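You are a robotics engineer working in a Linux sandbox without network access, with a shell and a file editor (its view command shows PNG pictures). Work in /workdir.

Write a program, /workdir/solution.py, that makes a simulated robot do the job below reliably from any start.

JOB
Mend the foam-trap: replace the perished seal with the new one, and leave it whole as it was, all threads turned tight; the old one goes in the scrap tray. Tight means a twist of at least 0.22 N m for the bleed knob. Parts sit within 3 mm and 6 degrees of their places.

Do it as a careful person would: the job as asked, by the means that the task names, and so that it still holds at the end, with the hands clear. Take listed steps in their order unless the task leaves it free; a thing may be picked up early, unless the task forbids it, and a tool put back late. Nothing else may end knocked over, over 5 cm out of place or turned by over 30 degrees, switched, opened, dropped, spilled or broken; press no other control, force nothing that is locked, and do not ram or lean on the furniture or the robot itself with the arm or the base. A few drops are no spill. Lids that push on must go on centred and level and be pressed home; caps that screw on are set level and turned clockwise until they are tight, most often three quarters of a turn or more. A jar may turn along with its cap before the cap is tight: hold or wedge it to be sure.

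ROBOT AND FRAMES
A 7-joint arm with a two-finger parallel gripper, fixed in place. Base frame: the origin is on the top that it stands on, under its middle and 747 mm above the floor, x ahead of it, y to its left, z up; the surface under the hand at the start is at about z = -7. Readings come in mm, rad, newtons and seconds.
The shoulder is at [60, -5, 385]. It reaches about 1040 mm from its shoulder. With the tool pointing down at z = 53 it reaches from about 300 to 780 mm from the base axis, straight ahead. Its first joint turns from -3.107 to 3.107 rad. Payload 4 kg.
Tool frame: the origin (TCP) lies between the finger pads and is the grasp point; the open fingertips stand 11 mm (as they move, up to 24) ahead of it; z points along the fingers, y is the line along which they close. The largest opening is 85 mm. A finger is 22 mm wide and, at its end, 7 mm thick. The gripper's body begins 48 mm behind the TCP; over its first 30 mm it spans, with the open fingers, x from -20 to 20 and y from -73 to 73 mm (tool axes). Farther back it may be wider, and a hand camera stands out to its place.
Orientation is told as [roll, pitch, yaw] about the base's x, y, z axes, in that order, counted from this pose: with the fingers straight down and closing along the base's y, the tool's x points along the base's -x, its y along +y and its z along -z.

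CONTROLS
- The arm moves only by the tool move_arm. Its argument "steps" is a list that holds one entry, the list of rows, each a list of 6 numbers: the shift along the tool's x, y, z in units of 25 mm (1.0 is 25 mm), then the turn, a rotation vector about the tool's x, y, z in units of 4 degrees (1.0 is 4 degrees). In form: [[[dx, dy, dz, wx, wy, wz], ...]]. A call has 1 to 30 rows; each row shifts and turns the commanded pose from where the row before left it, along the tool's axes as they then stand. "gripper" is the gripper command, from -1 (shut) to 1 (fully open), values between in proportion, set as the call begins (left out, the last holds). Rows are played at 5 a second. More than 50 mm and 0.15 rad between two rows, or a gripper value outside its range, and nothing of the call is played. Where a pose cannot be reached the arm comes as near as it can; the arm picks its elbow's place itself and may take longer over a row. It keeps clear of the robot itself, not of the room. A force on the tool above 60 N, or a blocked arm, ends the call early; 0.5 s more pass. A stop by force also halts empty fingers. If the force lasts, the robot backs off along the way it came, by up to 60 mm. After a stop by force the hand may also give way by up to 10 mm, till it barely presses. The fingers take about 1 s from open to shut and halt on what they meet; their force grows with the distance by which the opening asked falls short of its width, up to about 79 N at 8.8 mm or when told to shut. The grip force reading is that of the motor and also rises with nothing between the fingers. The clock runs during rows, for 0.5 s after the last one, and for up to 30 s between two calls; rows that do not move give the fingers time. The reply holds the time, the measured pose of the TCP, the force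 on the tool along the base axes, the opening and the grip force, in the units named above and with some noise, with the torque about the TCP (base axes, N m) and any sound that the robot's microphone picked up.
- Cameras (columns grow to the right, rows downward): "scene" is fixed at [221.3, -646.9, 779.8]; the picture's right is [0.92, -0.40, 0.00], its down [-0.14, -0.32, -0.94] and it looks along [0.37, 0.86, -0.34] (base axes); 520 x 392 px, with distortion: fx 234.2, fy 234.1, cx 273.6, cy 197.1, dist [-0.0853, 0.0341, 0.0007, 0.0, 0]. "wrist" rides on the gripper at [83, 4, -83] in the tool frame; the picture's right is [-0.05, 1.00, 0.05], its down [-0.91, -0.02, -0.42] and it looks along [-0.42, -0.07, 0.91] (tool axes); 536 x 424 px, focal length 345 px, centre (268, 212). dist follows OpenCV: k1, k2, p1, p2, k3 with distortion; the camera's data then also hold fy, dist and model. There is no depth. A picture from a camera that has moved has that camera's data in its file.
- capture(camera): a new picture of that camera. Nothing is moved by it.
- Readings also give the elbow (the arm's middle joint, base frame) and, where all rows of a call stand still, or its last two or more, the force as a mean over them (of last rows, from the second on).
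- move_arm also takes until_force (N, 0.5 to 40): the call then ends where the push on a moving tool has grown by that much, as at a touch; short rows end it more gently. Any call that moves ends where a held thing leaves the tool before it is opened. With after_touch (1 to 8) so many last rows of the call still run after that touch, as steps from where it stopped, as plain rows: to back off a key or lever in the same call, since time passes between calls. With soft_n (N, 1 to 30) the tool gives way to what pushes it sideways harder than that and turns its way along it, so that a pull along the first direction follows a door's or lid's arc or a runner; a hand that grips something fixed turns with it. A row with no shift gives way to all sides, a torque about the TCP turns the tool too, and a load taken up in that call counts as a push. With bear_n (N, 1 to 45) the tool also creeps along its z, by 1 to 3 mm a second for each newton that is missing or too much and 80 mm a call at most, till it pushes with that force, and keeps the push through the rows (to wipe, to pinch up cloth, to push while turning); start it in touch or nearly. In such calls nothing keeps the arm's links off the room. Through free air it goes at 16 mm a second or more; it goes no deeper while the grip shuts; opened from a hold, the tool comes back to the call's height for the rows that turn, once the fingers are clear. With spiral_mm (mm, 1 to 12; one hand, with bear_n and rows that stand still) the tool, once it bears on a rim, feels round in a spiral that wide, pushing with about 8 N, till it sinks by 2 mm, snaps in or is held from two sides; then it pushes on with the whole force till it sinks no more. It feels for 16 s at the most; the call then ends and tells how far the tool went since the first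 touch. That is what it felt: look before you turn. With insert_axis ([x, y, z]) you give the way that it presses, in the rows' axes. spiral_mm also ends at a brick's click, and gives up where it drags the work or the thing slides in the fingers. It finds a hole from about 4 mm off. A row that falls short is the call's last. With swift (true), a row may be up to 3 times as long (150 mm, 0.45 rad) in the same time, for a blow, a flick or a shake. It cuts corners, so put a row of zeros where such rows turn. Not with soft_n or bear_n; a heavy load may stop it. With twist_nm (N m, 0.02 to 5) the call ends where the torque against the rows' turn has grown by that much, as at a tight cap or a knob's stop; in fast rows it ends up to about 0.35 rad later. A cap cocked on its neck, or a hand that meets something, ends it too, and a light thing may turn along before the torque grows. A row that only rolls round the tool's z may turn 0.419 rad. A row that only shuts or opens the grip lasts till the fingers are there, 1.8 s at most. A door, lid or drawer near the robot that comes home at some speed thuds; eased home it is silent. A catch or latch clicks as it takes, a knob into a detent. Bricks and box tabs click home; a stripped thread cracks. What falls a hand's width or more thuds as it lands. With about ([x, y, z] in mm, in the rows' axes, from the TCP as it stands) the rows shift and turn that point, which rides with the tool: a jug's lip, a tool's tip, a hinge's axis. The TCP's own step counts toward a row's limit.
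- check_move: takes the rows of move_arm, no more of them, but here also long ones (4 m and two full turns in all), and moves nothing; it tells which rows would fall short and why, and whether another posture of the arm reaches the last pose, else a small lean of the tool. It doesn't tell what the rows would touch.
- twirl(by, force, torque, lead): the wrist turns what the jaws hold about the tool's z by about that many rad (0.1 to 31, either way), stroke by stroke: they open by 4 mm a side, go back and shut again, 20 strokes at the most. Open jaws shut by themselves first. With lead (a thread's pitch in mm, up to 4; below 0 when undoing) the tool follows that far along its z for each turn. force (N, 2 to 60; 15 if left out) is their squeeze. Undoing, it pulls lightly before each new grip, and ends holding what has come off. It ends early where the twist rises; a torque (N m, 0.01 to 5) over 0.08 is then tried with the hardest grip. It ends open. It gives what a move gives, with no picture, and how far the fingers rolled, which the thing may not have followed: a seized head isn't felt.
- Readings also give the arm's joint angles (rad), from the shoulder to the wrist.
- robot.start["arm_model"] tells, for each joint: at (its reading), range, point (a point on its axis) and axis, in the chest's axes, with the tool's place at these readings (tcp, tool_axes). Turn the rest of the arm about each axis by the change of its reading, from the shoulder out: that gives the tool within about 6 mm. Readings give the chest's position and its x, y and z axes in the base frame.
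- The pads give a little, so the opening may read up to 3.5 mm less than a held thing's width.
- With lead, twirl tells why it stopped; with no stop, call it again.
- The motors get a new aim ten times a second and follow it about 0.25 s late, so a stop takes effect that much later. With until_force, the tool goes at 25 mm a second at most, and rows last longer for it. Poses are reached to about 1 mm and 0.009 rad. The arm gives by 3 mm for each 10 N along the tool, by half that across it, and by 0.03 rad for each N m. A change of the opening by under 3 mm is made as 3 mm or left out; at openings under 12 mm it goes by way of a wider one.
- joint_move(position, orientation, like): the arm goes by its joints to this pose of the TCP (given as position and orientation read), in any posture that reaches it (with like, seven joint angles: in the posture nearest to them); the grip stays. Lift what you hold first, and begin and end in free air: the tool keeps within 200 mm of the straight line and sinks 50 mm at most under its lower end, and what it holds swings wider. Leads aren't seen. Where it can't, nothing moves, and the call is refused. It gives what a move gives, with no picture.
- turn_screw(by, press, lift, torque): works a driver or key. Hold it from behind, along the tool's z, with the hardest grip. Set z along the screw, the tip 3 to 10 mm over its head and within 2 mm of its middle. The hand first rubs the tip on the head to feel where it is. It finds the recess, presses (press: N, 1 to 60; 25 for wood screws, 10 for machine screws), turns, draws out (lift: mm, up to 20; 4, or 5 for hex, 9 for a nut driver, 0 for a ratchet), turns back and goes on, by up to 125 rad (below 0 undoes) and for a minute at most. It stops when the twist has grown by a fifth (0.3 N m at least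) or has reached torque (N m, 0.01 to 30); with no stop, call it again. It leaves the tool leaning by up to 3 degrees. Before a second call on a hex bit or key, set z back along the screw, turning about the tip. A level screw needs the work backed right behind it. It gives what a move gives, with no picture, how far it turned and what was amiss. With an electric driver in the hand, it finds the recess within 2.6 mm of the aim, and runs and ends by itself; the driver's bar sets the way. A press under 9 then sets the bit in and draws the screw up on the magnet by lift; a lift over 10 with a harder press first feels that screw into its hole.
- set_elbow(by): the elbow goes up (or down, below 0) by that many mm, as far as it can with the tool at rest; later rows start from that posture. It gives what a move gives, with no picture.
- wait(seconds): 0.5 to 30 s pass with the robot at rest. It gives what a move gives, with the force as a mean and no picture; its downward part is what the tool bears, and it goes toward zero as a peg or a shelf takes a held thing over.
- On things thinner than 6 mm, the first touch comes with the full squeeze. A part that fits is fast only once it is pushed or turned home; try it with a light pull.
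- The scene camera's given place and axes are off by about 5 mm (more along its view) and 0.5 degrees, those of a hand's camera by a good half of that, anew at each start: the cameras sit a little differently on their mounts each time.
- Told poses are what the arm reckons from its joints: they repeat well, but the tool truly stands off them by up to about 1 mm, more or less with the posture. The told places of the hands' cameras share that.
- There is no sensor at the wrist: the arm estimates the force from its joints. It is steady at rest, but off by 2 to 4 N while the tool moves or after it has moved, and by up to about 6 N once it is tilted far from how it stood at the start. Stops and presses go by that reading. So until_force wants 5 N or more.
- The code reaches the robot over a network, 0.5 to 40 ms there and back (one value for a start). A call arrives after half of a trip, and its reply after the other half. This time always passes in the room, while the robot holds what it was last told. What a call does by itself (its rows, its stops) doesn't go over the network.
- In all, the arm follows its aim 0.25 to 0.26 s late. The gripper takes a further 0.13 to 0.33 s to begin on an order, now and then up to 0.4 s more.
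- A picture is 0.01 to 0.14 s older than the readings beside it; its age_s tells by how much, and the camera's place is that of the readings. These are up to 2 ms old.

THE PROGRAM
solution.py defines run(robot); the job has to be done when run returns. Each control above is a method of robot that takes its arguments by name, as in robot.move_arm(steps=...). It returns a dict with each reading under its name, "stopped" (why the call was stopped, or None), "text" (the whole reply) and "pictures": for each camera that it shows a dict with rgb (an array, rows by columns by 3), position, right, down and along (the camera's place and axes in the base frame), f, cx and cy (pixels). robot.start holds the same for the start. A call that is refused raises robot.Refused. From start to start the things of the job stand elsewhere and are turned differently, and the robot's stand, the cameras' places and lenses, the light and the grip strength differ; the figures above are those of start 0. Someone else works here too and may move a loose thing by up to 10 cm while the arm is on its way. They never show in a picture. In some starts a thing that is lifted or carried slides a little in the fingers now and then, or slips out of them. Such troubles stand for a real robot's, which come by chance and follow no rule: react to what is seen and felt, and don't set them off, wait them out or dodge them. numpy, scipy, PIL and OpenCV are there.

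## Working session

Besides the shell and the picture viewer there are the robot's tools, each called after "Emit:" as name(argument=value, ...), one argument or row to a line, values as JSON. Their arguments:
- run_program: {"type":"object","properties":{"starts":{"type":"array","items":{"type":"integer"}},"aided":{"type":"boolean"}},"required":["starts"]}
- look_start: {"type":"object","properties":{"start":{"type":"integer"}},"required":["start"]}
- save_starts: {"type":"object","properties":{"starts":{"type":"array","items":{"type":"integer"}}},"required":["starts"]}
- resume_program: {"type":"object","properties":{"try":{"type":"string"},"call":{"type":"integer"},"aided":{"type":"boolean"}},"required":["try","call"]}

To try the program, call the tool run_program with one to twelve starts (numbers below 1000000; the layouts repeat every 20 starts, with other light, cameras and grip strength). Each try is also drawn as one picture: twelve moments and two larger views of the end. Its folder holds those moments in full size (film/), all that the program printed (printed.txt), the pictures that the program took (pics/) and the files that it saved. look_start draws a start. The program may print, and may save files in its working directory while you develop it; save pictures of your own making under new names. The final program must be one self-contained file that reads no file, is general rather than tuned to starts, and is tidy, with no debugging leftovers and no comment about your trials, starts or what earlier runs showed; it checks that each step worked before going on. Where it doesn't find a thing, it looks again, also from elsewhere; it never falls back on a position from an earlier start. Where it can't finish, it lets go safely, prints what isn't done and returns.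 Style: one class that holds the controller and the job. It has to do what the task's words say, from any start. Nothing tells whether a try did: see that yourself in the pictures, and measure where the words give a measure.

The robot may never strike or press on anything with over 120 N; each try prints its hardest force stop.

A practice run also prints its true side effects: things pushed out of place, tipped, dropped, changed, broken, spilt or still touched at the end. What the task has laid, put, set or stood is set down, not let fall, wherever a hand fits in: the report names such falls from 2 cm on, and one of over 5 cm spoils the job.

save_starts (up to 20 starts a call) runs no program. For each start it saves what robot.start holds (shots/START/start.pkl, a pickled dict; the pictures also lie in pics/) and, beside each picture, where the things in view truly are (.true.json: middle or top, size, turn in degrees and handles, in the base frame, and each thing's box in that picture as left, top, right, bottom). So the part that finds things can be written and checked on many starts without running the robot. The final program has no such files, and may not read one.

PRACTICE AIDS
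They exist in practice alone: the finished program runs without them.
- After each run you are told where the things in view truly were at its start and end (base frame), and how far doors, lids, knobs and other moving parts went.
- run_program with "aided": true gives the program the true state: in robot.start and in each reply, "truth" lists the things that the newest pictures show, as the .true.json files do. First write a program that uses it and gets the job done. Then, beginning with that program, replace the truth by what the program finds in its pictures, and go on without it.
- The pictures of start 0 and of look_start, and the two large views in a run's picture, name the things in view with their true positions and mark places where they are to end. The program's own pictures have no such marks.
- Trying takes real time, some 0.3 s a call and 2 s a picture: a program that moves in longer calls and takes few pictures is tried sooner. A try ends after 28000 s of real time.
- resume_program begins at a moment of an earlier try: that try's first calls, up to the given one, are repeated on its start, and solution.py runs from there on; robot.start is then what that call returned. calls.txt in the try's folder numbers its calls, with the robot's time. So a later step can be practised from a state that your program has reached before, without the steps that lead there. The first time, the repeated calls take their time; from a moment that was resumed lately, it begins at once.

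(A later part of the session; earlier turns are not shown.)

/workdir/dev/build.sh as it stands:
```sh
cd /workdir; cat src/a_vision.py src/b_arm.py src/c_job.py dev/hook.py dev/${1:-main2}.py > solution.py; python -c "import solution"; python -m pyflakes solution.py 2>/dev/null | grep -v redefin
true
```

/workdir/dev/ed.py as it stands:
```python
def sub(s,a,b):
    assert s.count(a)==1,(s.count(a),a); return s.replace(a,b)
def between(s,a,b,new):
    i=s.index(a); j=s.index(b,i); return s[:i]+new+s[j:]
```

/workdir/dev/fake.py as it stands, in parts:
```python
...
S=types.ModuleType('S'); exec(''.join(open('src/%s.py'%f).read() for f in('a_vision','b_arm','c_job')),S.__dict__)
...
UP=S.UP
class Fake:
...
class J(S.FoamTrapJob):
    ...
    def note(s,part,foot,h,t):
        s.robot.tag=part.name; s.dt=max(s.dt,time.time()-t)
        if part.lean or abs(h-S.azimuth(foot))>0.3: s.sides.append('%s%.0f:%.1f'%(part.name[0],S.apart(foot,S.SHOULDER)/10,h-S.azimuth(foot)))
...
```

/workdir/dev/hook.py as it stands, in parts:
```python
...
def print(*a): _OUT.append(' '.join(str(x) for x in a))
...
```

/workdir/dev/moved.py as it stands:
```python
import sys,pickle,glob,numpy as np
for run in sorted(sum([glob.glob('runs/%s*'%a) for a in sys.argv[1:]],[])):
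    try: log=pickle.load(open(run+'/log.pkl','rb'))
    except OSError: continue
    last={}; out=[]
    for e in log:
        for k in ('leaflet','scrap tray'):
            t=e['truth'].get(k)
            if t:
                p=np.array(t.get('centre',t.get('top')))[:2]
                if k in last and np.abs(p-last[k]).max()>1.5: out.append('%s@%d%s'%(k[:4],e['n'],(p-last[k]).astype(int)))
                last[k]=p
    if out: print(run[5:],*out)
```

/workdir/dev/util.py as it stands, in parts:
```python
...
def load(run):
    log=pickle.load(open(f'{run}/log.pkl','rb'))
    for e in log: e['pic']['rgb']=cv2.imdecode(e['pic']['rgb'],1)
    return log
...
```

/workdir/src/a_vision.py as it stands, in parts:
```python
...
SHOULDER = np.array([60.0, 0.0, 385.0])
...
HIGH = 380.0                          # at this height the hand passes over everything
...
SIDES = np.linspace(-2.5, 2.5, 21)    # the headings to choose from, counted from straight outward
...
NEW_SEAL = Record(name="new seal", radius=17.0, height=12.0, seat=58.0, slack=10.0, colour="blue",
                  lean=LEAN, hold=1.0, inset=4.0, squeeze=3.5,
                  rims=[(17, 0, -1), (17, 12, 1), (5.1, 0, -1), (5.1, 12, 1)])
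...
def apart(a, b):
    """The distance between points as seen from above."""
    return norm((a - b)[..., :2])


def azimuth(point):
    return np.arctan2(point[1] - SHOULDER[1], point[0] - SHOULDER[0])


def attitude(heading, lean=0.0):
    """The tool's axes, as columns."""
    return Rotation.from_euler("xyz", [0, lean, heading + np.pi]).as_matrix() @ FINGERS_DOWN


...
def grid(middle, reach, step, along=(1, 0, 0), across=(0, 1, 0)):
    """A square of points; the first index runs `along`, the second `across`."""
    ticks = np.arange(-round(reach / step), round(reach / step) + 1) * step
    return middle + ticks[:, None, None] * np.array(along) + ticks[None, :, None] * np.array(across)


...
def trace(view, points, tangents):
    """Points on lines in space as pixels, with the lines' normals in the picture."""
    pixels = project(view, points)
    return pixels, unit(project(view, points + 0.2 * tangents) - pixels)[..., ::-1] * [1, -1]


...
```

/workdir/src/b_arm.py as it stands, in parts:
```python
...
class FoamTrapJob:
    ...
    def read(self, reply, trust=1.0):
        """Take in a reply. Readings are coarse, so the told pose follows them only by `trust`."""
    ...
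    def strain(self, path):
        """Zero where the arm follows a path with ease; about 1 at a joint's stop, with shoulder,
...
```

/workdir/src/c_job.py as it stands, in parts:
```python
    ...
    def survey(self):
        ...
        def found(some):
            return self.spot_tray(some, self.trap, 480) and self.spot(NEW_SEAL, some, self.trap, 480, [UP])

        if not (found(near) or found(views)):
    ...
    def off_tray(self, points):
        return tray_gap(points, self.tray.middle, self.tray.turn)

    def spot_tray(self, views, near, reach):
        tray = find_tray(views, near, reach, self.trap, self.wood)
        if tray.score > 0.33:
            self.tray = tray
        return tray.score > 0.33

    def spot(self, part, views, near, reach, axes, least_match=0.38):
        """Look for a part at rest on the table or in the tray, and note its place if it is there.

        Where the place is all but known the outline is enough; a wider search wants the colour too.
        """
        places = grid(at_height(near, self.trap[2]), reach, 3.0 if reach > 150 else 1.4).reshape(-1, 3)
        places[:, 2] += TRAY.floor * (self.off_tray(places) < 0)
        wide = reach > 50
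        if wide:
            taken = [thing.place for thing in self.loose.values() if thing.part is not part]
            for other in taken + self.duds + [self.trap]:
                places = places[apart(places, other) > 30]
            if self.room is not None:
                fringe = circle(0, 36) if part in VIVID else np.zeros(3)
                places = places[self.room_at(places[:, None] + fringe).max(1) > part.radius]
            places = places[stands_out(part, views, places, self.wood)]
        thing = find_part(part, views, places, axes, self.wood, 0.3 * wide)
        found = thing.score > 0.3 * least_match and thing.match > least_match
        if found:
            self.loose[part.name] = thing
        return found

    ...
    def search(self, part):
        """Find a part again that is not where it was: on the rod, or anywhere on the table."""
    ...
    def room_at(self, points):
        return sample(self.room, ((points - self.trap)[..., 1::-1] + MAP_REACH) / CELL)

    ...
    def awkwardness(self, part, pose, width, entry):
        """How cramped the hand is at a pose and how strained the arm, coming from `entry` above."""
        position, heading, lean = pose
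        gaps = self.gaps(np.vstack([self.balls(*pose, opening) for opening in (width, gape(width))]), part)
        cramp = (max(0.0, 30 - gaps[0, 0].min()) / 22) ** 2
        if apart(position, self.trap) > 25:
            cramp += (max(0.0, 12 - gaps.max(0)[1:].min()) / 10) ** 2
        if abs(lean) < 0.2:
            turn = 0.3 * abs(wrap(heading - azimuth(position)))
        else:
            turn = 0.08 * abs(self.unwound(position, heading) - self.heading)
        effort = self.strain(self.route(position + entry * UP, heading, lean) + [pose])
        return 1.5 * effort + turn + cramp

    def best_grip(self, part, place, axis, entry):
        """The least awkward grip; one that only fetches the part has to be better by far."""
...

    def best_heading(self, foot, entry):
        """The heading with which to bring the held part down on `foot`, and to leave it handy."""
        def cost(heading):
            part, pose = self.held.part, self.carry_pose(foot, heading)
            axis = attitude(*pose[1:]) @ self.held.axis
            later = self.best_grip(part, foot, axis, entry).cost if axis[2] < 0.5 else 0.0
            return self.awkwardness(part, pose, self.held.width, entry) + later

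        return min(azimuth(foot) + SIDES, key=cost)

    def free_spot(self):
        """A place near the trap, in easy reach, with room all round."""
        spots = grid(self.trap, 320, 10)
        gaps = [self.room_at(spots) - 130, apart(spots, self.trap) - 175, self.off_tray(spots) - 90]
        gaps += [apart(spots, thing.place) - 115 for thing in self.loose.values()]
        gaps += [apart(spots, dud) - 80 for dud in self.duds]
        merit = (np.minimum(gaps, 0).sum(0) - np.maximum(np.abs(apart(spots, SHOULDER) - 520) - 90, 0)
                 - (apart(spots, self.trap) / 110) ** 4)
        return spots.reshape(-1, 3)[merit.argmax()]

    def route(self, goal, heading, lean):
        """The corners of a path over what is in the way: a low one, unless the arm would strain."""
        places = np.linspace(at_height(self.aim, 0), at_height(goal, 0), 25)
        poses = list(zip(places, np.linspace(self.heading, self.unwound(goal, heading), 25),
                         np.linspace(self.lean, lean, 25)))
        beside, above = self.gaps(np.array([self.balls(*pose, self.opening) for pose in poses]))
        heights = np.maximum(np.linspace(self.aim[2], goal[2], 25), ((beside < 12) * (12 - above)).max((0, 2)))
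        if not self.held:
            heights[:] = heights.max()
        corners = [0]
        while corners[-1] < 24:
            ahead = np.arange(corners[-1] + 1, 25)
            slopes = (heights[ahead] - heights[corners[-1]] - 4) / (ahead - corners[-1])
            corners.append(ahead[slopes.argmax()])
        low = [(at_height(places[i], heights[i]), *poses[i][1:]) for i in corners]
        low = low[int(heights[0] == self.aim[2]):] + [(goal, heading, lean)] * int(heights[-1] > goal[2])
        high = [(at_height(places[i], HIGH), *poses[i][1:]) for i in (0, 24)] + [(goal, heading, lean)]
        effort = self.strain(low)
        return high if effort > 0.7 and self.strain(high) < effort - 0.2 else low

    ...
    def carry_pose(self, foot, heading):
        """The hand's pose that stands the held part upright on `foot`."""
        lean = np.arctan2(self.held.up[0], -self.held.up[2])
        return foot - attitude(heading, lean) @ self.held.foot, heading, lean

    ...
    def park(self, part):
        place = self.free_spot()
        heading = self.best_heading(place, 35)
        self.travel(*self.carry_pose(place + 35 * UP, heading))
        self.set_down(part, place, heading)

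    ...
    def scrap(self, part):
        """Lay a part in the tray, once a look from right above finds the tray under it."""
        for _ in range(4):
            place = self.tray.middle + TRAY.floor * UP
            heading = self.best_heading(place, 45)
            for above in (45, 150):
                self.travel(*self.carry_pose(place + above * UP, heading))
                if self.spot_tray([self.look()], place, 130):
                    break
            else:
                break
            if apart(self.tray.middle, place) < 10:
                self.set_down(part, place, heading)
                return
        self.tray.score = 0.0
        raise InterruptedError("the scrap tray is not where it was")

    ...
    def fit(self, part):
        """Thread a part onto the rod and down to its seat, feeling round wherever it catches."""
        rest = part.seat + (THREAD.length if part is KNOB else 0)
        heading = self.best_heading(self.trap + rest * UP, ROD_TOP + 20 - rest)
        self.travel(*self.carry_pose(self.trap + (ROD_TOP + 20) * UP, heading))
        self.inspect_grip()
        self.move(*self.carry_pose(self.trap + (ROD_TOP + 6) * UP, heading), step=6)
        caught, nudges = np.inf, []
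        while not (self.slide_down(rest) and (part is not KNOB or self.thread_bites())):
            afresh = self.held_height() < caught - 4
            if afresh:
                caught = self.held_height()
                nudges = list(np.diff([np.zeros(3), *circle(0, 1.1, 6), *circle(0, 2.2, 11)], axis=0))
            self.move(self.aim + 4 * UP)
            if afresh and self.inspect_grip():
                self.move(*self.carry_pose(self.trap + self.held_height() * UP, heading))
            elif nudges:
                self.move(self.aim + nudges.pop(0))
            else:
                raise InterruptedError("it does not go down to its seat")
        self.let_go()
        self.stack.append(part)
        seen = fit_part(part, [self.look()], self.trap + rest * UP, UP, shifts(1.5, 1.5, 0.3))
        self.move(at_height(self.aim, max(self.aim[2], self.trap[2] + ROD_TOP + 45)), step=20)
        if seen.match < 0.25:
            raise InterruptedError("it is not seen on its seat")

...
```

```bash
cd /workdir && for r in runs/018* runs/022* runs/023*; do python - $r <<'EOF'
import sys,re
try: T=open(sys.argv[1]+'/trace.txt').read()
except OSError: sys.exit()
h=[m[0] for m in re.findall(r'#(\d+) move_arm [\d.]+ \[[-\d.]+, [-\d.]+, ([-\d.]+)\].* w ([\d.]+) ([\d.]+)',T) if float(m[1])>290 and float(m[3])>6]
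if h: print(sys.argv[1],h)
EOF
done; cat dev/main4.py; sed -n 1,80p dev/fake.py
```

```text
runs/018_start35 ['76', '167']
runs/018_start40 ['77', '92', '93', '94', '168']
runs/018_start43 ['77', '78', '164', '165']
runs/018_start47 ['78']
runs/018_start49 ['77', '164']
runs/018_start51 ['76']
runs/018_start53 ['77', '165']
runs/018_start54 ['77', '78', '165', '166']
runs/018_start56 ['75', '76', '172', '173']
runs/018_start57 ['78', '109', '110', '174']
runs/018_start58 ['76', '166']
runs/018_start61 ['77', '107', '108', '184']
runs/022_start10 ['120', '121', '196', '197', '198', '199', '200', '201', '202', '258', '259', '260', '461', '462', '463']
runs/022_start11 ['156', '157', '158', '159', '160', '161', '162', '163', '195', '196', '197']
runs/022_start12 ['176', '177', '178', '179', '180', '181', '182', '183', '273', '274', '275', '276', '365', '366']
runs/022_start14 ['92', '93', '176', '177', '263', '264', '293', '294', '295', '296', '297', '298', '299', '300', '301', '302', '330', '331']
runs/022_start15 ['95', '96', '97', '178', '372', '373', '374', '375', '376', '377', '378', '379', '380', '381', '382', '383', '384']
runs/022_start18 ['106', '107', '108', '178', '247', '248', '308', '309', '310']
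runs/022_start9 ['107', '108', '109', '246', '291', '292', '354', '355']
runs/023_start16 ['81', '82', '165', '166']
runs/023_start17 ['80', '170']
runs/023_start20 ['78', '169']
runs/023_start23 ['79', '80', '165', '166']
runs/023_start29 ['83', '167']
runs/023_start31 ['77', '204']
runs/023_start33 ['79', '119']
runs/023_start34 ['79', '80', '93', '94', '95', '165', '166']
runs/023_start38 ['78', '181']
runs/023_start41 ['53', '54', '69', '70', '83', '84', '98', '99', '156', '157', '180', '199', '200', '201']
runs/023_start42 ['82', '83', '84', '98', '99', '100', '150', '151', '181', '182', '183', '203', '204', '205']
def _main(job):
    rng = np.random.default_rng(int(abs(job.position).sum() * 1000) + _SEED)
    job.find_trap(); job.calibrate(); job.survey()
    todo, travel = [], job.travel
    def dropping(*pose):
        if job.held and todo:
            todo.pop()
            path, last = [], (job.aim, job.heading, job.lean)
            for c in job.route(*pose):
                c = (c[0], job.unwound(c[0], c[1]), c[2]); path += stages(last, c, 40.0); last = c
            k = int(len(path) * rng.uniform(0.25, 0.75))
            for p in path[:k + 1]: job.move(*p)
            print('DROP', job.held.part.name, 'at call', _SPY.n, 'foot %.0f over table, %.0f from trap' % (job.held_height(), apart(job.held_foot(), job.trap)))
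            job.move(job.aim + 80 * unit(at_height(pose[0] - job.aim, 0)) + 20 * UP, gripper=0.8)
        travel(*pose)
    job.travel = dropping
    for part, put in [(p, job.park) for p in (KNOB, PLATE, TUBE, FLOAT)] + [(OLD_SEAL, job.scrap), (NEW_SEAL, job.fit)]:
        todo[:] = [1]
        try:
            job.transfer(part, put); print('OK', part.name, _SPY.n)
        except RuntimeError as e:
            print('FAILED', e, _SPY.n, _true([part])); job.withdraw(); t = _SPY.truth[part.name.replace('new ', '')]
            job.loose[part.name] = Record(part=part, place=at_height(t['centre'], job.trap[2]), axis=UP, fallen=True)
_SEED = 0
# kinematic dry run of the job on all layouts
import sys,json,glob,pickle,time; sys.path.insert(0,'/workdir/dev')
import numpy as np
from ik import fk,ik
from scipy.spatial.transform import Rotation
import types
S=types.ModuleType('S'); exec(''.join(open('src/%s.py'%f).read() for f in('a_vision','b_arm','c_job')),S.__dict__)
from multiprocessing import Pool
UP=S.UP
class Fake:
    Refused=ZeroDivisionError
    def __init__(s,start): s.q=np.array(start['joint angles']); s.w=85; s.p,s.R=fk(s.q)[:2]; s.rec=[]; s.start={**start,**s.reply()}; s.tag=''; s.short=0; s.t=0
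    def reply(s,stop=None):
        p,R,ps,_=fk(s.q)
        return {'position':p,'orientation':Rotation.from_matrix(R@S.FINGERS_DOWN).as_euler('xyz'),'gripper_width':s.w,'finger_force':30,'joint angles':s.q,'stopped':stop}
    def move_arm(s,steps,gripper=None,**k):
        if gripper is not None: s.w=(gripper+1)*42.5
        s.t+=0.5
        for r in steps[0]:
            r=np.array(r); s.p=s.p+s.R@r[:3]*25; s.R=s.R@Rotation.from_rotvec(r[3:]*4,degrees=True).as_matrix(); s.t+=0.2
            s.q=ik(s.q,s.p,s.R); p,R,ps,_=fk(s.q)
            s.rec.append((s.tag,abs((ps[3]-S.SHOULDER)@S.level(S.azimuth(p)+np.pi/2)),ps[3][2],s.q[5],s.q[3],abs(s.q[6]),p[2]*(s.job.held is not None)))
            if np.linalg.norm(p-s.p)>4 or np.abs(R-s.R).max()>0.05: s.p,s.R=p,R; s.short+=1; return s.reply('short')
        return s.reply()
    def joint_move(s,position,orientation,like):
        s.p=np.array(position); s.R=Rotation.from_euler('xyz',orientation).as_matrix()@S.FINGERS_DOWN; s.q=ik(np.array(like),s.p,s.R,it=30); return s.reply()
def layout(n):
    T={}
    for f in glob.glob(f'shots/{n}/**/*.true.json',recursive=True):
        j=json.load(open(f))
        for t in (j if isinstance(j,list) else j.get('things',j)): T[t['name']]=t
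    return T
class J(S.FoamTrapJob):
    def look(s): return S.Record()
    def grips(s,p): return True
    def spot(s,*a): return True
    def spot_tray(s,*a): return True
    def inspect_grip(s): return False
    def spot_on_rod(s,*a): return 0.0
    def unscrew(s,g): s.close_on(S.KNOB,s.trap+179.5*UP,g)
    def tighten(s): pass
    def thread_bites(s): return True
    def slide_down(s,rest): s.move(s.aim+(rest-s.held_height())*UP); return True
    def set_down(s,part,foot,heading):
        s.move(*s.carry_pose(foot,heading)); s.loose[part.name]=S.Record(part=part,place=foot,axis=UP,fallen=False); s.let_go()
    def move(s,*a,**k):
        if k.get('until_force')==15: s.sides.append('CRAMPED')
        return super().move(*a,**k)
    def note(s,part,foot,h,t):
        s.robot.tag=part.name; s.dt=max(s.dt,time.time()-t)
        if part.lean or abs(h-S.azimuth(foot))>0.3: s.sides.append('%s%.0f:%.1f'%(part.name[0],S.apart(foot,S.SHOULDER)/10,h-S.azimuth(foot)))
    def best_heading(s,foot,*a):
        t=time.time(); h=super().best_heading(foot,*a); s.note(s.held.part,foot,h,t); return h
    def best_grip(s,part,foot,*a):
        t=time.time(); g=super().best_grip(part,foot,*a); s.note(part,foot,g.heading,t); return g
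S.hide=lambda *a:None
S.print=lambda *a:None if 'mended' in a[0] else print(*a)
S.fit_part=lambda *a:S.Record(match=1)
def one(n):
    T=layout(n%20); r=Fake(pickle.load(open(f'shots/{n%20}/start.pkl','rb'))); j=r.job=J(r); j.sides=[]; j.dt=0
    j.trap=np.array(T['bleed knob']['centre'])-183*UP; t=T['scrap tray']
    j.tray=S.Record(middle=S.at_height(t.get('centre',t.get('top')),j.trap[2]),turn=np.radians(t.get('turn',t.get('yaw',0))),score=1)
    f=np.array(T['seal']['centre'])-6*UP; j.loose['new seal']=S.Record(part=S.NEW_SEAL,place=f,axis=UP,fallen=False)
    if n>=20:
        g=np.random.default_rng(n)
        for _ in range(99):
            m=j.tray.middle+g.uniform(0,80)*S.level(g.uniform(0,7)); f2=f+g.uniform(0,100)*S.level(g.uniform(0,7))
            if S.apart(m,j.trap)>180 and S.apart(f2,j.trap)>125 and S.tray_gap(f2,m,j.tray.turn)>35: j.tray.middle=m; j.loose['new seal'].place=f2; break
    j.room=np.full((301,301),300.0)
    for d in glob.glob('runs/*/snap.pkl'):
        sn=pickle.load(open(d,'rb'))
        if int(d.split('start')[1].split('/')[0])%20==n%20 and sn: j.room=pickle.loads(sn[max(sn)])['room'].astype(float)
    j.unfold(); r.tag='cal'; o=S.azimuth(j.trap)
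    for side in(1.2,-1.2): j.look_down(j.trap,side,340)
    for h,side,lean in ((230,-.8,0),(230,-2.3,0),(230,-1.6,S.LEAN),(300,-2.3,0),(300,.8,0),(230,2.3,0),(230,1.6,S.LEAN),(230,.8,0),(230,0,0)): j.move(j.trap+h*UP,o+side,lean)
    r.tag='survey'; [j.look_around(*a) for a in ((1.75,150,S.LEAN),(0,150,S.LEAN),(-1.75,150,S.LEAN),(-.8,0,0),(.8,0,0))]
    j.find_trap=j.calibrate=j.survey=lambda:None
    try: j.mend(); e=''
    except RuntimeError as x: e=str(x)
    a=np.array([x[1:] for x in r.rec]); tg=lambda i:r.rec[i][0][:3]
```

```bash
cd /workdir && sed -n 80,100p dev/fake.py; python dev/fake.py 40 | cut -c1-200 | tail -42
```

```text
    a=np.array([x[1:] for x in r.rec]); tg=lambda i:r.rec[i][0][:3]
    return '%2d short%d lat%.0f(%s) ez%.0f q6 %.2f(%s) q4 %.2f-%.2f q7 %.1f zh%.0f t%.0f '%(n,r.short,a[:,0].max(),tg(a[:,0].argmax()),a[:,1].min(),a[:,2].min(),tg(a[:,2].argmin()),a[:,3].min(),a[:,3].max(),a[:,4].max(),a[:,5].max(),r.t)+' '.join(j.sides)+e+(' dt%.1f'%j.dt)*(n==0)
if __name__=='__main__':
    import re
    L=Pool(2).map(one,range(int(sys.argv[1])))
    for l in L:
        sh,lat,q6=[float(x) for x in re.search(r'short(\d+) lat(\d+).* q6 ([-\d.]+)',l).groups()]
        if sh or 'CRAMP' in l or lat>280 or q6<0.22 or len(sys.argv)>2: print(l)
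    print('high',sum('zh380' in l for l in L),'of',len(L))
high 2 of 40
```

```bash
cd /workdir && python - <<'EOF'
import sys; sys.path.insert(0,'dev')
from ed import *
s=open('src/c_job.py').read()
s=sub(s,'''        effort = self.strain(self.route(position + entry * UP, heading, lean) + [pose])
        return 1.5 * effort + turn + cramp
''','''        path = self.route(position + entry * UP, heading, lean) + [pose]
        carried_high = self.held is not None and path[0][0][2] >= HIGH
        return 1.5 * self.strain(path) + turn + cramp + carried_high
''')
s=sub(s,'''            return self.spot_tray(some, self.trap, 480) and self.spot(NEW_SEAL, some, self.trap, 480, [UP])
''','''            return (self.spot_tray(some, self.trap, 480)
                    and self.spot(NEW_SEAL, some, self.trap, 480, [UP], 0.22, least_score=0.28))
''')
s=sub(s,"def spot(self, part, views, near, reach, axes, least_match=0.38):","def spot(self, part, views, near, reach, axes, least_match, least_score=0.0):")
s=sub(s,"found = thing.score > 0.3 * least_match and thing.match > least_match","found = thing.match > least_match and thing.score > max(0.3 * least_match, least_score)")
open('src/c_job.py','w').write(s)
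EOF
grep -E "#11[789]|best_heading|free_spot" runs/023_start33/trace.txt | tail -5
cat > dev/t19.py <<'EOF'
import sys; sys.path.insert(0,'dev'); sys.argv=['x']
from fake import *
import re
np.set_printoptions(precision=2,suppress=True)
run='runs/023_start33'; sn=pickle.load(open(run+'/snap.pkl','rb')); T=open(run+'/trace.txt').read()
st=pickle.load(open('shots/13/start.pkl','rb')); st['joint angles']=eval(re.search(r'#118 .* q (\[.*?\])',T)[1])
r=Fake(st); j=r.job=J(r); d=pickle.loads(sn[max(k for k in sn if k<=118)])
for k in ('trap','tray','room','loose','duds'): setattr(j,k,d[k])
j.room=j.room.astype(float); j.stack=[S.OLD_SEAL]; j.opening=36
j.held=S.Record(part=S.FLOAT,width=36,makeshift=True,axis=np.array([.82,0,-.57]),up=np.array([.82,0,-.57]),foot=np.array([-17.2,0,30.13]))
p=j.free_spot(); print(p,j.aim,j.heading,j.lean)
for h in S.azimuth(p)+S.SIDES:
    pose=j.carry_pose(p,h); path=j.route(pose[0]+35*UP,*pose[1:])
    print('%.2f awk %.2f strain %.2f zmax %.0f'%(h-S.azimuth(p),j.awkwardness(S.FLOAT,pose,36,35),j.strain(path+[pose]),max(c[0][2] for c in path)))
EOF
python dev/t19.py
```

```text
    #117 move_arm 406.1 [549.6, 10.1, 23.5] F [-0.4, -1.0, 0.8] Mz -0.17 w 36.0 49.9 q [0.489, 1.237, 0.356, 1.3, 0.154, 1.028, 0.796]  
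    #118 move_arm 407.6 [549.1, 9.7, 93.5] F [0.6, 0.1, -0.5] Mz -0.23 w 36.0 49.8 q [0.494, 1.103, 0.361, 1.342, 0.18, 1.112, 0.827]  
        @118 free_spot () -> [493.71  50.09  -9.18] 
        @118 best_heading (35) -> -1.89 
    #119 move_arm 410.8 [549.4, 10.3, 378.7] F [0.5, 0.5, -1.5] Mz -0.01 w 36.0 49.4 q [0.506, 0.728, 0.424, 1.1, 0.25, 1.672, 1.049]  
[493.71  50.09  -9.18] [549.14   9.96  93.67] 1.2009910789044567 -0.6117268791433311
-2.50 awk 2.91 strain 1.26 zmax 57
-2.25 awk 3.28 strain 1.46 zmax 57
-2.00 awk 3.12 strain 0.70 zmax 380
-1.75 awk 3.60 strain 1.03 zmax 380
-1.50 awk 4.16 strain 1.42 zmax 380
-1.25 awk 21.91 strain 1.64 zmax 380
-1.00 awk 11.48 strain 1.98 zmax 380
-0.75 awk 17.42 strain 10.47 zmax 380
-0.50 awk 17.88 strain 10.79 zmax 380
-0.25 awk 7.54 strain 4.29 zmax 380
0.00 awk 32.63 strain 21.70 zmax 57
0.25 awk 9.58 strain 5.68 zmax 380
0.50 awk 14.54 strain 8.17 zmax 380
0.75 awk 21.61 strain 5.39 zmax 175
1.00 awk 15.49 strain 2.58 zmax 206
1.25 awk 9.66 strain 1.79 zmax 206
1.50 awk 11.05 strain 0.54 zmax 380
1.75 awk 10.34 strain 0.66 zmax 206
2.00 awk 15.57 strain 0.45 zmax 206
2.25 awk 14.27 strain 0.22 zmax 206
2.50 awk 4.22 strain 0.50 zmax 162
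```

```bash
cd /workdir && python - <<'EOF'
import sys; sys.path.insert(0,'dev')
from ed import *
s=open('src/c_job.py').read()
s=between(s,"    def best_heading(","    def route(",'''    def best_heading(self, foot, entry):
        """The cost and heading with which best to bring the held part down on `foot`, leaving it handy."""
        def cost(heading):
            part, pose = self.held.part, self.carry_pose(foot, heading)
            axis = attitude(*pose[1:]) @ self.held.axis
            later = self.best_grip(part, foot, axis, entry).cost if axis[2] < 0.5 else 0.0
            return self.awkwardness(part, pose, self.held.width, entry) + later

        return min((cost(heading), heading) for heading in azimuth(foot) + SIDES)

    def free_spots(self):
        """Places near the trap and in easy reach, the best first, each with the room that it lacks."""
        spots = grid(self.trap, 320, 10).reshape(-1, 3)
        gaps = [self.room_at(spots) - 130, apart(spots, self.trap) - 175, self.off_tray(spots) - 90,
                90 - np.abs(apart(spots, SHOULDER) - 520)]
        gaps += [apart(spots, thing.place) - 115 for thing in self.loose.values()]
        gaps += [apart(spots, dud) - 80 for dud in self.duds]
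        lack = (apart(spots, self.trap) / 110) ** 4 - np.minimum(gaps, 0).sum(0)
        for _ in range(4):
            best = lack.argmin()
            yield spots[best], lack[best]
            lack[apart(spots, spots[best]) < 80] = np.inf

''')
s=sub(s,'''        place = self.free_spot()
        heading = self.best_heading(place, 35)
''','''        options = []
        for place, lack in self.free_spots():
            cost, heading = self.best_heading(place, 35)
            options.append((cost + lack / 40, heading, place))
            if cost < 1.2:
                break
        _, heading, place = min(options, key=lambda option: option[0])
''')
s=sub(s,"heading = self.best_heading(place, 45)","_, heading = self.best_heading(place, 45)")
s=sub(s,"        heading = self.best_heading(self.trap + rest","        _, heading = self.best_heading(self.trap + rest")
open('src/c_job.py','w').write(s)
s=open('dev/fake.py').read()
s=sub(s,"s.note(s.held.part,foot,h,t); return h","s.note(s.held.part,foot,h[1],t); return h")
open('dev/fake.py','w').write(s)
s=open('dev/t19.py').read()
s=s[:s.index("p=j.free_spot()")]+'''for p,l in j.free_spots():
    c,h=j.best_heading(p,35); pose=j.carry_pose(p,h); path=j.route(pose[0]+35*UP,*pose[1:])
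    print(p,l,'%.2f awk %.2f strain %.2f zmax %.0f'%(h-S.azimuth(p),c,j.strain(path+[pose]),max(c[0][2] for c in path)))
'''
open('dev/t19.py','w').write(s)
EOF
python dev/t19.py; python dev/fake.py 60 | cut -c1-200 | tail
```

```text
high 0 of 60Traceback (most recent call last):
  File "/workdir/dev/t19.py", line 12, in <module>
    c,h=j.best_heading(p,35); pose=j.carry_pose(p,h); path=j.route(pose[0]+35*UP,*pose[1:])
        ~~~~~~~~~~~~~~^^^^^^
  File "/workdir/dev/fake.py", line 53, in best_heading
    t=time.time(); h=super().best_heading(foot,*a); s.note(s.held.part,foot,h[1],t); return h
                                                    ~~~~~~^^^^^^^^^^^^^^^^^^^^^^^^^
  File "/workdir/dev/fake.py", line 50, in note
    s.robot.tag=part.name; s.dt=max(s.dt,time.time()-t)
                                    ^^^^
AttributeError: 'J' object has no attribute 'dt'
```

```bash
cd /workdir && sed -i 's/j=r.job=J(r);/j=r.job=J(r); j.dt=0; j.sides=[];/' dev/t19.py && python dev/t19.py
```

```text
[493.71  50.09  -9.18] 45.69433848137115 -2.50 awk 2.91 strain 1.26 zmax 57
[273.71 570.09  -9.18] 50.11577078068436 1.50 awk 1.02 strain 0.60 zmax 177
[353.71 540.09  -9.18] 60.22580625558008 1.50 awk 1.07 strain 0.61 zmax 90
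[573.71  70.09  -9.18] 66.16207481654799 -2.00 awk 2.82 strain 1.17 zmax 57
```

```bash
cd /workdir && sh dev/build.sh main2; rm -rf dev/src_v24; cp -r src dev/src_v24
```

```text
(no output)
```

Emit:
run_program(
  starts=[27,33,64,65,66,68,70,72,75,79,60,62],
  aided=true,
)

```text
start 27: the program ran to its end; ended at 759 s after 247 calls; force stops 0; side effects: none; picture: runs/024_start27/film.png
truly, at the start (base frame, mm): seal middle [535.0, 301.0, -1.0], turned 42.0 degrees; float middle [399.0, 179.0, 84.0], turned 9.0 degrees; sight tube middle [399.0, 179.0, 98.0], turned 9.0 degrees; top plate middle [399.0, 179.0, 156.0], turned 9.0 degrees; bleed knob middle [399.0, 179.0, 176.0], turned 9.0 degrees; perished seal middle [399.0, 179.0, 57.0], turned 9.0 degrees; scrap tray top [642.0, 260.0, -3.0], turned -71.0 degrees; leaflet middle [9.0, 377.0, 126.0], turned -6.0 degrees
truly, at the end (base frame, mm): float middle [399.0, 180.0, 84.0], turned 9.0 degrees; sight tube middle [399.0, 180.0, 98.0], turned 10.0 degrees; top plate middle [399.0, 180.0, 156.0], turned 10.0 degrees; bleed knob middle [399.0, 179.0, 176.0], turned -104.0 degrees; perished seal middle [643.0, 262.0, 3.0], turned 48.0 degrees; scrap tray top [643.0, 260.0, -3.0], turned -71.0 degrees
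The foam-trap is mended.
END 790 s 236 MB

start 33: the program ran to its end; ended at 744 s after 248 calls; force stops 0; side effects: none; picture: runs/024_start33/film.png
truly, at the start (base frame, mm): seal middle [494.0, 361.0, -3.0], turned -137.0 degrees; float middle [354.0, 290.0, 82.0], turned 10.0 degrees; sight tube middle [354.0, 290.0, 96.0], turned 10.0 degrees; top plate middle [354.0, 290.0, 154.0], turned 10.0 degrees; bleed knob middle [354.0, 290.0, 174.0], turned 142.0 degrees; perished seal middle [354.0, 290.0, 55.0], turned 10.0 degrees; scrap tray top [538.0, 204.0, -5.0], turned -164.0 degrees; leaflet middle [-62.0, 501.0, 124.0], turned 20.0 degrees
truly, at the end (base frame, mm): float middle [354.0, 289.0, 82.0], turned 10.0 degrees; sight tube middle [354.0, 290.0, 96.0], turned 10.0 degrees; top plate middle [354.0, 291.0, 154.0], turned 11.0 degrees; bleed knob middle [354.0, 290.0, 174.0], turned -154.0 degrees; perished seal middle [539.0, 204.0, 1.0], turned 3.0 degrees; scrap tray top [538.0, 204.0, -5.0], turned -164.0 degrees; scrap tray middle [538.0, 204.0, 4.0], turned -164.0 degrees
The foam-trap is mended.
END 755 s 227 MB

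start 64: the program ran to its end; ended at 754 s after 247 calls; force stops 0; side effects: none; picture: runs/024_start64/film.png
truly, at the start (base frame, mm): seal middle [92.0, -435.0, 5.0], turned -178.0 degrees; float middle [135.0, -311.0, 90.0], turned -84.0 degrees; sight tube middle [135.0, -311.0, 104.0], turned -84.0 degrees; top plate middle [135.0, -311.0, 162.0], turned -84.0 degrees; bleed knob middle [135.0, -311.0, 182.0], turned -84.0 degrees; scrap tray top [214.0, -545.0, 3.0], turned -121.0 degrees
truly, at the end (base frame, mm): seal middle [135.0, -312.0, 63.0], turned -168.0 degrees; float middle [135.0, -310.0, 90.0], turned -65.0 degrees; sight tube middle [136.0, -311.0, 104.0], turned -86.0 degrees; top plate middle [136.0, -311.0, 162.0], turned -88.0 degrees; bleed knob middle [135.0, -311.0, 182.0], turned 134.0 degrees; perished seal middle [216.0, -544.0, 9.0], turned -152.0 degrees; scrap tray top [214.0, -545.0, 3.0], turned -121.0 degrees; scrap tray middle [214.0, -545.0, 12.0], turned -121.0 degrees
The foam-trap is mended.
END 805 s 236 MB

start 65: the program ran to its end; ended at 708 s after 241 calls; force stops 0; side effects: none; picture: runs/024_start65/film.png
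truly, at the start (base frame, mm): seal middle [501.0, 141.0, -4.0], turned -147.0 degrees; float middle [331.0, 197.0, 81.0], turned -7.0 degrees; sight tube middle [331.0, 197.0, 95.0], turned -7.0 degrees; top plate middle [331.0, 197.0, 153.0], turned -7.0 degrees; bleed knob middle [331.0, 197.0, 175.0], turned 66.0 degrees; scrap tray top [622.0, 243.0, -6.0], turned 18.0 degrees; scrap tray middle [622.0, 243.0, 3.0], turned 18.0 degrees
truly, at the end (base frame, mm): float middle [332.0, 197.0, 81.0], turned -7.0 degrees; sight tube middle [330.0, 197.0, 95.0], turned -6.0 degrees; top plate middle [331.0, 197.0, 153.0], turned -7.0 degrees; bleed knob middle [331.0, 197.0, 173.0], turned 139.0 degrees; perished seal middle [623.0, 245.0, 0.0], turned -49.0 degrees; scrap tray top [622.0, 243.0, -6.0], turned 18.0 degrees; leaflet middle [168.0, 443.0, 123.0], turned -7.0 degrees
The foam-trap is mended.
END 731 s 229 MB

start 66: the program ran to its end; ended at 680 s after 231 calls; force stops 0; side effects: none; picture: runs/024_start66/film.png
truly, at the start (base frame, mm): seal middle [265.0, -503.0, 6.0], turned -172.0 degrees; float middle [194.0, -307.0, 91.0], turned -89.0 degrees; sight tube middle [194.0, -307.0, 105.0], turned -89.0 degrees; top plate middle [194.0, -307.0, 163.0], turned -89.0 degrees; bleed knob middle [194.0, -307.0, 184.0], turned 38.0 degrees; perished seal middle [194.0, -307.0, 64.0], turned -89.0 degrees; scrap tray top [151.0, -543.0, 4.0], turned 81.0 degrees
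truly, at the end (base frame, mm): seal middle [194.0, -308.0, 64.0], turned 175.0 degrees; float middle [194.0, -308.0, 91.0], turned -88.0 degrees; sight tube middle [195.0, -307.0, 105.0], turned -89.0 degrees; top plate middle [194.0, -307.0, 163.0], turned -89.0 degrees; bleed knob middle [194.0, -307.0, 183.0], turned 128.0 degrees; scrap tray middle [151.0, -545.0, 12.0], turned 81.0 degrees
The foam-trap is mended.
END 682 s 234 MB

start 68: the program ran to its end; ended at 748 s after 235 calls; force stops 0; side effects: none; picture: runs/024_start68/film.png
truly, at the start (base frame, mm): seal middle [-10.0, -534.0, 4.0], turned 32.0 degrees; float middle [132.0, -331.0, 89.0], turned -94.0 degrees; sight tube middle [132.0, -331.0, 103.0], turned -94.0 degrees; top plate middle [132.0, -331.0, 161.0], turned -94.0 degrees; bleed knob middle [132.0, -331.0, 181.0], turned -94.0 degrees; perished seal middle [132.0, -331.0, 62.0], turned -94.0 degrees; scrap tray top [156.0, -657.0, 2.0], turned -123.0 degrees
truly, at the end (base frame, mm): float middle [132.0, -331.0, 89.0], turned -108.0 degrees; sight tube middle [132.0, -331.0, 103.0], turned -94.0 degrees; top plate middle [133.0, -332.0, 161.0], turned -89.0 degrees; bleed knob middle [132.0, -331.0, 181.0], turned 173.0 degrees; perished seal middle [157.0, -658.0, 8.0], turned -70.0 degrees; scrap tray top [156.0, -657.0, 2.0], turned -123.0 degrees
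The foam-trap is mended.
END 788 s 236 MB

start 70: the program ran to its end; ended at 720 s after 227 calls; force stops 0; side effects: none; picture: runs/024_start70/film.png
truly, at the start (base frame, mm): seal middle [567.0, -94.0, 0.0], turned -70.0 degrees; float middle [483.0, 45.0, 85.0], turned -7.0 degrees; sight tube middle [483.0, 45.0, 99.0], turned -7.0 degrees; top plate middle [483.0, 45.0, 157.0], turned -7.0 degrees; bleed knob middle [483.0, 45.0, 177.0], turned 122.0 degrees; perished seal middle [483.0, 45.0, 58.0], turned -7.0 degrees; scrap tray top [782.0, -43.0, -2.0], turned 23.0 degrees; leaflet middle [216.0, 272.0, 126.0], turned -5.0 degrees
truly, at the end (base frame, mm): float middle [485.0, 46.0, 85.0], turned -22.0 degrees; sight tube middle [484.0, 46.0, 99.0], turned -6.0 degrees; top plate middle [484.0, 45.0, 157.0], turned -6.0 degrees; bleed knob middle [483.0, 45.0, 177.0], turned 176.0 degrees; perished seal middle [782.0, -44.0, 4.0], turned 55.0 degrees; scrap tray top [783.0, -43.0, -2.0], turned 23.0 degrees
The foam-trap is mended.
END 743 s 228 MB

start 72: the program ran to its end; ended at 715 s after 236 calls; force stops 0; side effects: none; picture: runs/024_start72/film.png
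truly, at the start (base frame, mm): seal middle [144.0, 574.0, 2.0], turned -63.0 degrees; float middle [31.0, 414.0, 87.0], turned 57.0 degrees; sight tube middle [31.0, 414.0, 101.0], turned 57.0 degrees; top plate middle [31.0, 414.0, 159.0], turned 57.0 degrees; bleed knob middle [31.0, 414.0, 180.0], turned 160.0 degrees; perished seal middle [31.0, 414.0, 60.0], turned 57.0 degrees; scrap tray top [277.0, 664.0, 0.0], turned 12.0 degrees; leaflet middle [-287.0, 356.0, 128.0], turned 60.0 degrees
truly, at the end (base frame, mm): float middle [29.0, 414.0, 87.0], turned 42.0 degrees; sight tube middle [31.0, 414.0, 101.0], turned 56.0 degrees; top plate middle [31.0, 414.0, 159.0], turned 43.0 degrees; bleed knob middle [31.0, 414.0, 179.0], turned -113.0 degrees; perished seal middle [278.0, 666.0, 6.0], turned -51.0 degrees; scrap tray top [277.0, 665.0, 0.0], turned 12.0 degrees; leaflet middle [-287.0, 356.0, 128.0], turned 60.0 degrees
The foam-trap is mended.
END 743 s 236 MB

start 75: the program ran to its end; ended at 733 s after 227 calls; force stops 0; side effects: none; picture: runs/024_start75/film.png
truly, at the start (base frame, mm): seal middle [425.0, 69.0, -1.0], turned 97.0 degrees; float middle [350.0, 210.0, 84.0], turned -4.0 degrees; sight tube middle [350.0, 210.0, 98.0], turned -4.0 degrees; top plate middle [350.0, 210.0, 156.0], turned -4.0 degrees; bleed knob middle [350.0, 210.0, 176.0], turned -4.0 degrees; perished seal middle [350.0, 210.0, 57.0], turned -4.0 degrees; scrap tray top [624.0, 61.0, -3.0], turned -36.0 degrees; leaflet middle [154.0, 433.0, 125.0], turned 3.0 degrees
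truly, at the end (base frame, mm): seal middle [350.0, 210.0, 57.0], turned 122.0 degrees; float middle [351.0, 210.0, 84.0], turned -5.0 degrees; sight tube middle [350.0, 210.0, 98.0], turned -3.0 degrees; top plate middle [349.0, 211.0, 156.0], turned -4.0 degrees; bleed knob middle [350.0, 210.0, 176.0], turned -114.0 degrees; perished seal middle [625.0, 65.0, 3.0], turned -105.0 degrees; scrap tray top [625.0, 61.0, -3.0], turned -36.0 degrees; leaflet middle [154.0, 433.0, 125.0], turned 3.0 degrees
The foam-trap is mended.
END 740 s 236 MB

start 79: the program ran to its end; ended at 727 s after 225 calls; force stops 0; side effects: none; picture: runs/024_start79/film.png
truly, at the start (base frame, mm): seal middle [562.0, 9.0, 4.0], turned 43.0 degrees; float middle [584.0, 176.0, 89.0], turned -134.0 degrees; sight tube middle [584.0, 176.0, 103.0], turned -134.0 degrees; top plate middle [584.0, 176.0, 161.0], turned -134.0 degrees; bleed knob middle [584.0, 176.0, 181.0], turned -134.0 degrees; perished seal middle [584.0, 176.0, 62.0], turned -134.0 degrees; scrap tray top [411.0, 89.0, 2.0], turned -139.0 degrees; line powder tin middle [503.0, -364.0, 64.0], turned -123.0 degrees
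truly, at the end (base frame, mm): seal middle [585.0, 176.0, 62.0], turned 46.0 degrees; float middle [585.0, 176.0, 89.0], turned -119.0 degrees; sight tube middle [584.0, 176.0, 103.0], turned -130.0 degrees; top plate middle [584.0, 176.0, 161.0], turned -134.0 degrees; bleed knob middle [584.0, 176.0, 181.0], turned 61.0 degrees; perished seal middle [411.0, 88.0, 8.0], turned -124.0 degrees; scrap tray top [411.0, 89.0, 2.0], turned -139.0 degrees; scrap tray middle [411.0, 89.0, 11.0], turned -139.0 degrees
The foam-trap is mended.
END 766 s 234 MB

start 60: the program ran to its end; ended at 751 s after 232 calls; force stops 0; side effects: none; picture: runs/024_start60/film.png
truly, at the start (base frame, mm): seal middle [587.0, 12.0, -1.0], turned 163.0 degrees; float middle [415.0, 131.0, 84.0], turned 4.0 degrees; sight tube middle [415.0, 131.0, 98.0], turned 4.0 degrees; top plate middle [415.0, 131.0, 156.0], turned 4.0 degrees; bleed knob middle [415.0, 131.0, 176.0], turned 4.0 degrees; perished seal middle [415.0, 131.0, 57.0], turned 4.0 degrees; scrap tray top [594.0, 191.0, -3.0], turned 63.0 degrees
truly, at the end (base frame, mm): seal middle [415.0, 132.0, 57.0], turned -179.0 degrees; float middle [415.0, 131.0, 84.0], turned 3.0 degrees; sight tube middle [415.0, 132.0, 98.0], turned 4.0 degrees; top plate middle [415.0, 132.0, 156.0], turned 7.0 degrees; bleed knob middle [415.0, 131.0, 176.0], turned -101.0 degrees; perished seal middle [594.0, 191.0, 3.0], turned 74.0 degrees; scrap tray top [596.0, 191.0, -3.0], turned 63.0 degrees; scrap tray middle [596.0, 191.0, 5.0], turned 63.0 degrees; leaflet middle [140.0, 322.0, 125.0], turned 7.0 degrees
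The foam-trap is mended.
END 786 s 235 MB

start 62: the program ran to its end; ended at 755 s after 238 calls; force stops 0; side effects: none; picture: runs/024_start62/film.png
truly, at the start (base frame, mm): seal middle [495.0, 177.0, -4.0], turned 170.0 degrees; float middle [398.0, 291.0, 81.0], turned 11.0 degrees; sight tube middle [398.0, 291.0, 95.0], turned 11.0 degrees; top plate middle [398.0, 291.0, 153.0], turned 11.0 degrees; bleed knob middle [398.0, 291.0, 173.0], turned 11.0 degrees; perished seal middle [398.0, 291.0, 54.0], turned 11.0 degrees; scrap tray top [637.0, 436.0, -6.0], turned 24.0 degrees; leaflet middle [-35.0, 432.0, 123.0], turned 11.0 degrees
truly, at the end (base frame, mm): float middle [399.0, 292.0, 81.0], turned 11.0 degrees; sight tube middle [398.0, 291.0, 95.0], turned 9.0 degrees; top plate middle [399.0, 291.0, 153.0], turned 11.0 degrees; bleed knob middle [398.0, 291.0, 173.0], turned -120.0 degrees; perished seal middle [636.0, 440.0, 0.0], turned 83.0 degrees; scrap tray top [638.0, 437.0, -6.0], turned 24.0 degrees
The foam-trap is mended.
END 781 s 229 MB
```

```bash
cd /workdir && python dev/sum.py 024; python dev/moved.py 024; grep -h twirl runs/024_start6*/trace.txt | cut -c1-330 | sed 's/ q \[[^]]*\]//' | head -12; grep -n "spot_again\|inspect_grip" runs/024_start72/trace.txt | cut -c1-60
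```

```text
024_start27 seal:1 float:1 tube:1 plate:1 knob:1
024_start33 seal:1 [154 float 0.33] float:1 tube:1 plate:1 knob:4
024_start60 seal:1 float:1 tube:1 plate:1 knob:2
024_start62 seal:3 float:1 tube:1 plate:1 knob:1
024_start64 [142 seal 0.36] seal:1 float:1 tube:1 plate:1 <224 knob err[-0.6  0.5  0.7] lean-0.1 tilt1> knob:1
024_start65 seal:1 float:1 tube:1 plate:1 knob:1
024_start66 seal:1 [154 float 0.34] float:1 tube:1 plate:1 knob:1
024_start68 seal:1 float:1 tube:1 plate:1 knob:2
024_start70 seal:1 [152 float 0.34] float:1 tube:1 plate:1 knob:1
024_start72 seal:1 float:1 tube:1 plate:1 knob:1
024_start75 seal:1 float:1 tube:1 plate:1 knob:1
024_start79 seal:1 float:1 tube:1 plate:1 SLID204[-0.8  0.4 -3.4] <204 knob err[ 0.1  0.2 -0.5] lean0.0 tilt0> knob:1
024_start60 scra@113[2 0]
024_start66 scra@116[ 0 -2]
    #43 twirl 145.5 [415.5, 131.6, 195.9] F [1.2, -1.8, 0.1] Mz 0.06 w 47.2 0.0  EX {'fingers rolled': -13.265, 'strokes': 5}
    #47 twirl 218.8 [415.4, 131.3, 198.6] F [1.2, -1.3, 0.2] Mz 0.2 w 47.7 0.0  EX {'fingers rolled': -13.265, 'strokes': 5}
    #51 twirl 289.5 [415.0, 131.1, 205.5] F [0.0, -0.7, 0.3] Mz 0.11 w 32.0 69.7 STOP it has come off its thread and is still held EX {'fingers rolled': -13.265, 'strokes': 5}
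    #220 twirl 631.8 [414.9, 131.7, 195.6] F [0.6, -0.9, 0.2] Mz 0.24 w 46.1 0.0  EX {'fingers rolled': 16.406, 'strokes': 6}
    #224 twirl 709.6 [415.3, 131.5, 192.8] F [0.6, -0.8, 0.7] Mz 0.01 w 47.7 0.1  EX {'fingers rolled': 16.406, 'strokes': 6}
    #228 twirl 746.7 [415.5, 131.3, 191.4] F [0.6, -0.2, 0.1] Mz 0.0 w 46.7 0.1 STOP the twist at the wrist rose to the torque asked for EX {'fingers rolled': 3.84, 'strokes': 4}
    #43 twirl 147.5 [398.1, 290.7, 193.4] F [0.6, -0.8, -1.2] Mz 0.08 w 47.6 0.1  EX {'fingers rolled': -13.09, 'strokes': 5}
    #47 twirl 220.6 [398.6, 290.7, 196.1] F [0.8, -0.4, -1.3] Mz 0.0 w 47.6 0.0  EX {'fingers rolled': -13.09, 'strokes': 5}
    #51 twirl 291.2 [397.7, 290.1, 205.2] F [1.3, -0.9, -2.2] Mz -0.12 w 32.1 95.1 STOP it has come off its thread and is still held EX {'fingers rolled': -13.09, 'strokes': 5}
    #226 twirl 633.6 [398.2, 290.6, 193.7] F [1.2, -0.6, -0.9] Mz 0.0 w 46.3 0.0  EX {'fingers rolled': 16.232, 'strokes': 6}
    #230 twirl 710.6 [398.1, 290.9, 192.4] F [1.6, -1.3, -0.8] Mz 0.21 w 47.6 0.5  EX {'fingers rolled': 16.232, 'strokes': 6}
    #234 twirl 748.4 [398.4, 290.9, 190.8] F [1.2, -0.5, 0.6] Mz 0.01 w 47.6 0.1 STOP the twist at the wrist rose to the torque asked for EX {'fingers rolled': 3.892, 'strokes': 4}
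267:        @60 spot_again ({part=bleed knob place=[201.06 4
383:        @73 spot_again ({part=top plate place=[ 31.06 59
499:        @86 spot_again ({part=sight tube place=[281.06 3
615:        @99 spot_again ({part=float place=[291.06 523.45
733:        @115 spot_again ({part=perished seal place=[278.
816:      @120 spot_again ({part=new seal place=[144.98 573.
895:      @124 spot_again ({part=new seal place=[115.09 553.
971:      @128 spot_again ({part=new seal place=[ 93.02 537.
1031:      @137 inspect_grip () -> False 
1119:      @149 spot_again ({part=float place=[290.43 523.85
1177:      @156 inspect_grip () -> False 
1265:      @168 spot_again ({part=sight tube place=[280.9  3
1323:      @175 inspect_grip () -> False 
1411:      @187 spot_again ({part=top plate place=[ 31.16 59
1470:      @195 inspect_grip () -> False 
1558:      @207 spot_again ({part=bleed knob place=[201.45 4
1617:        @215 inspect_grip () -> False 
```

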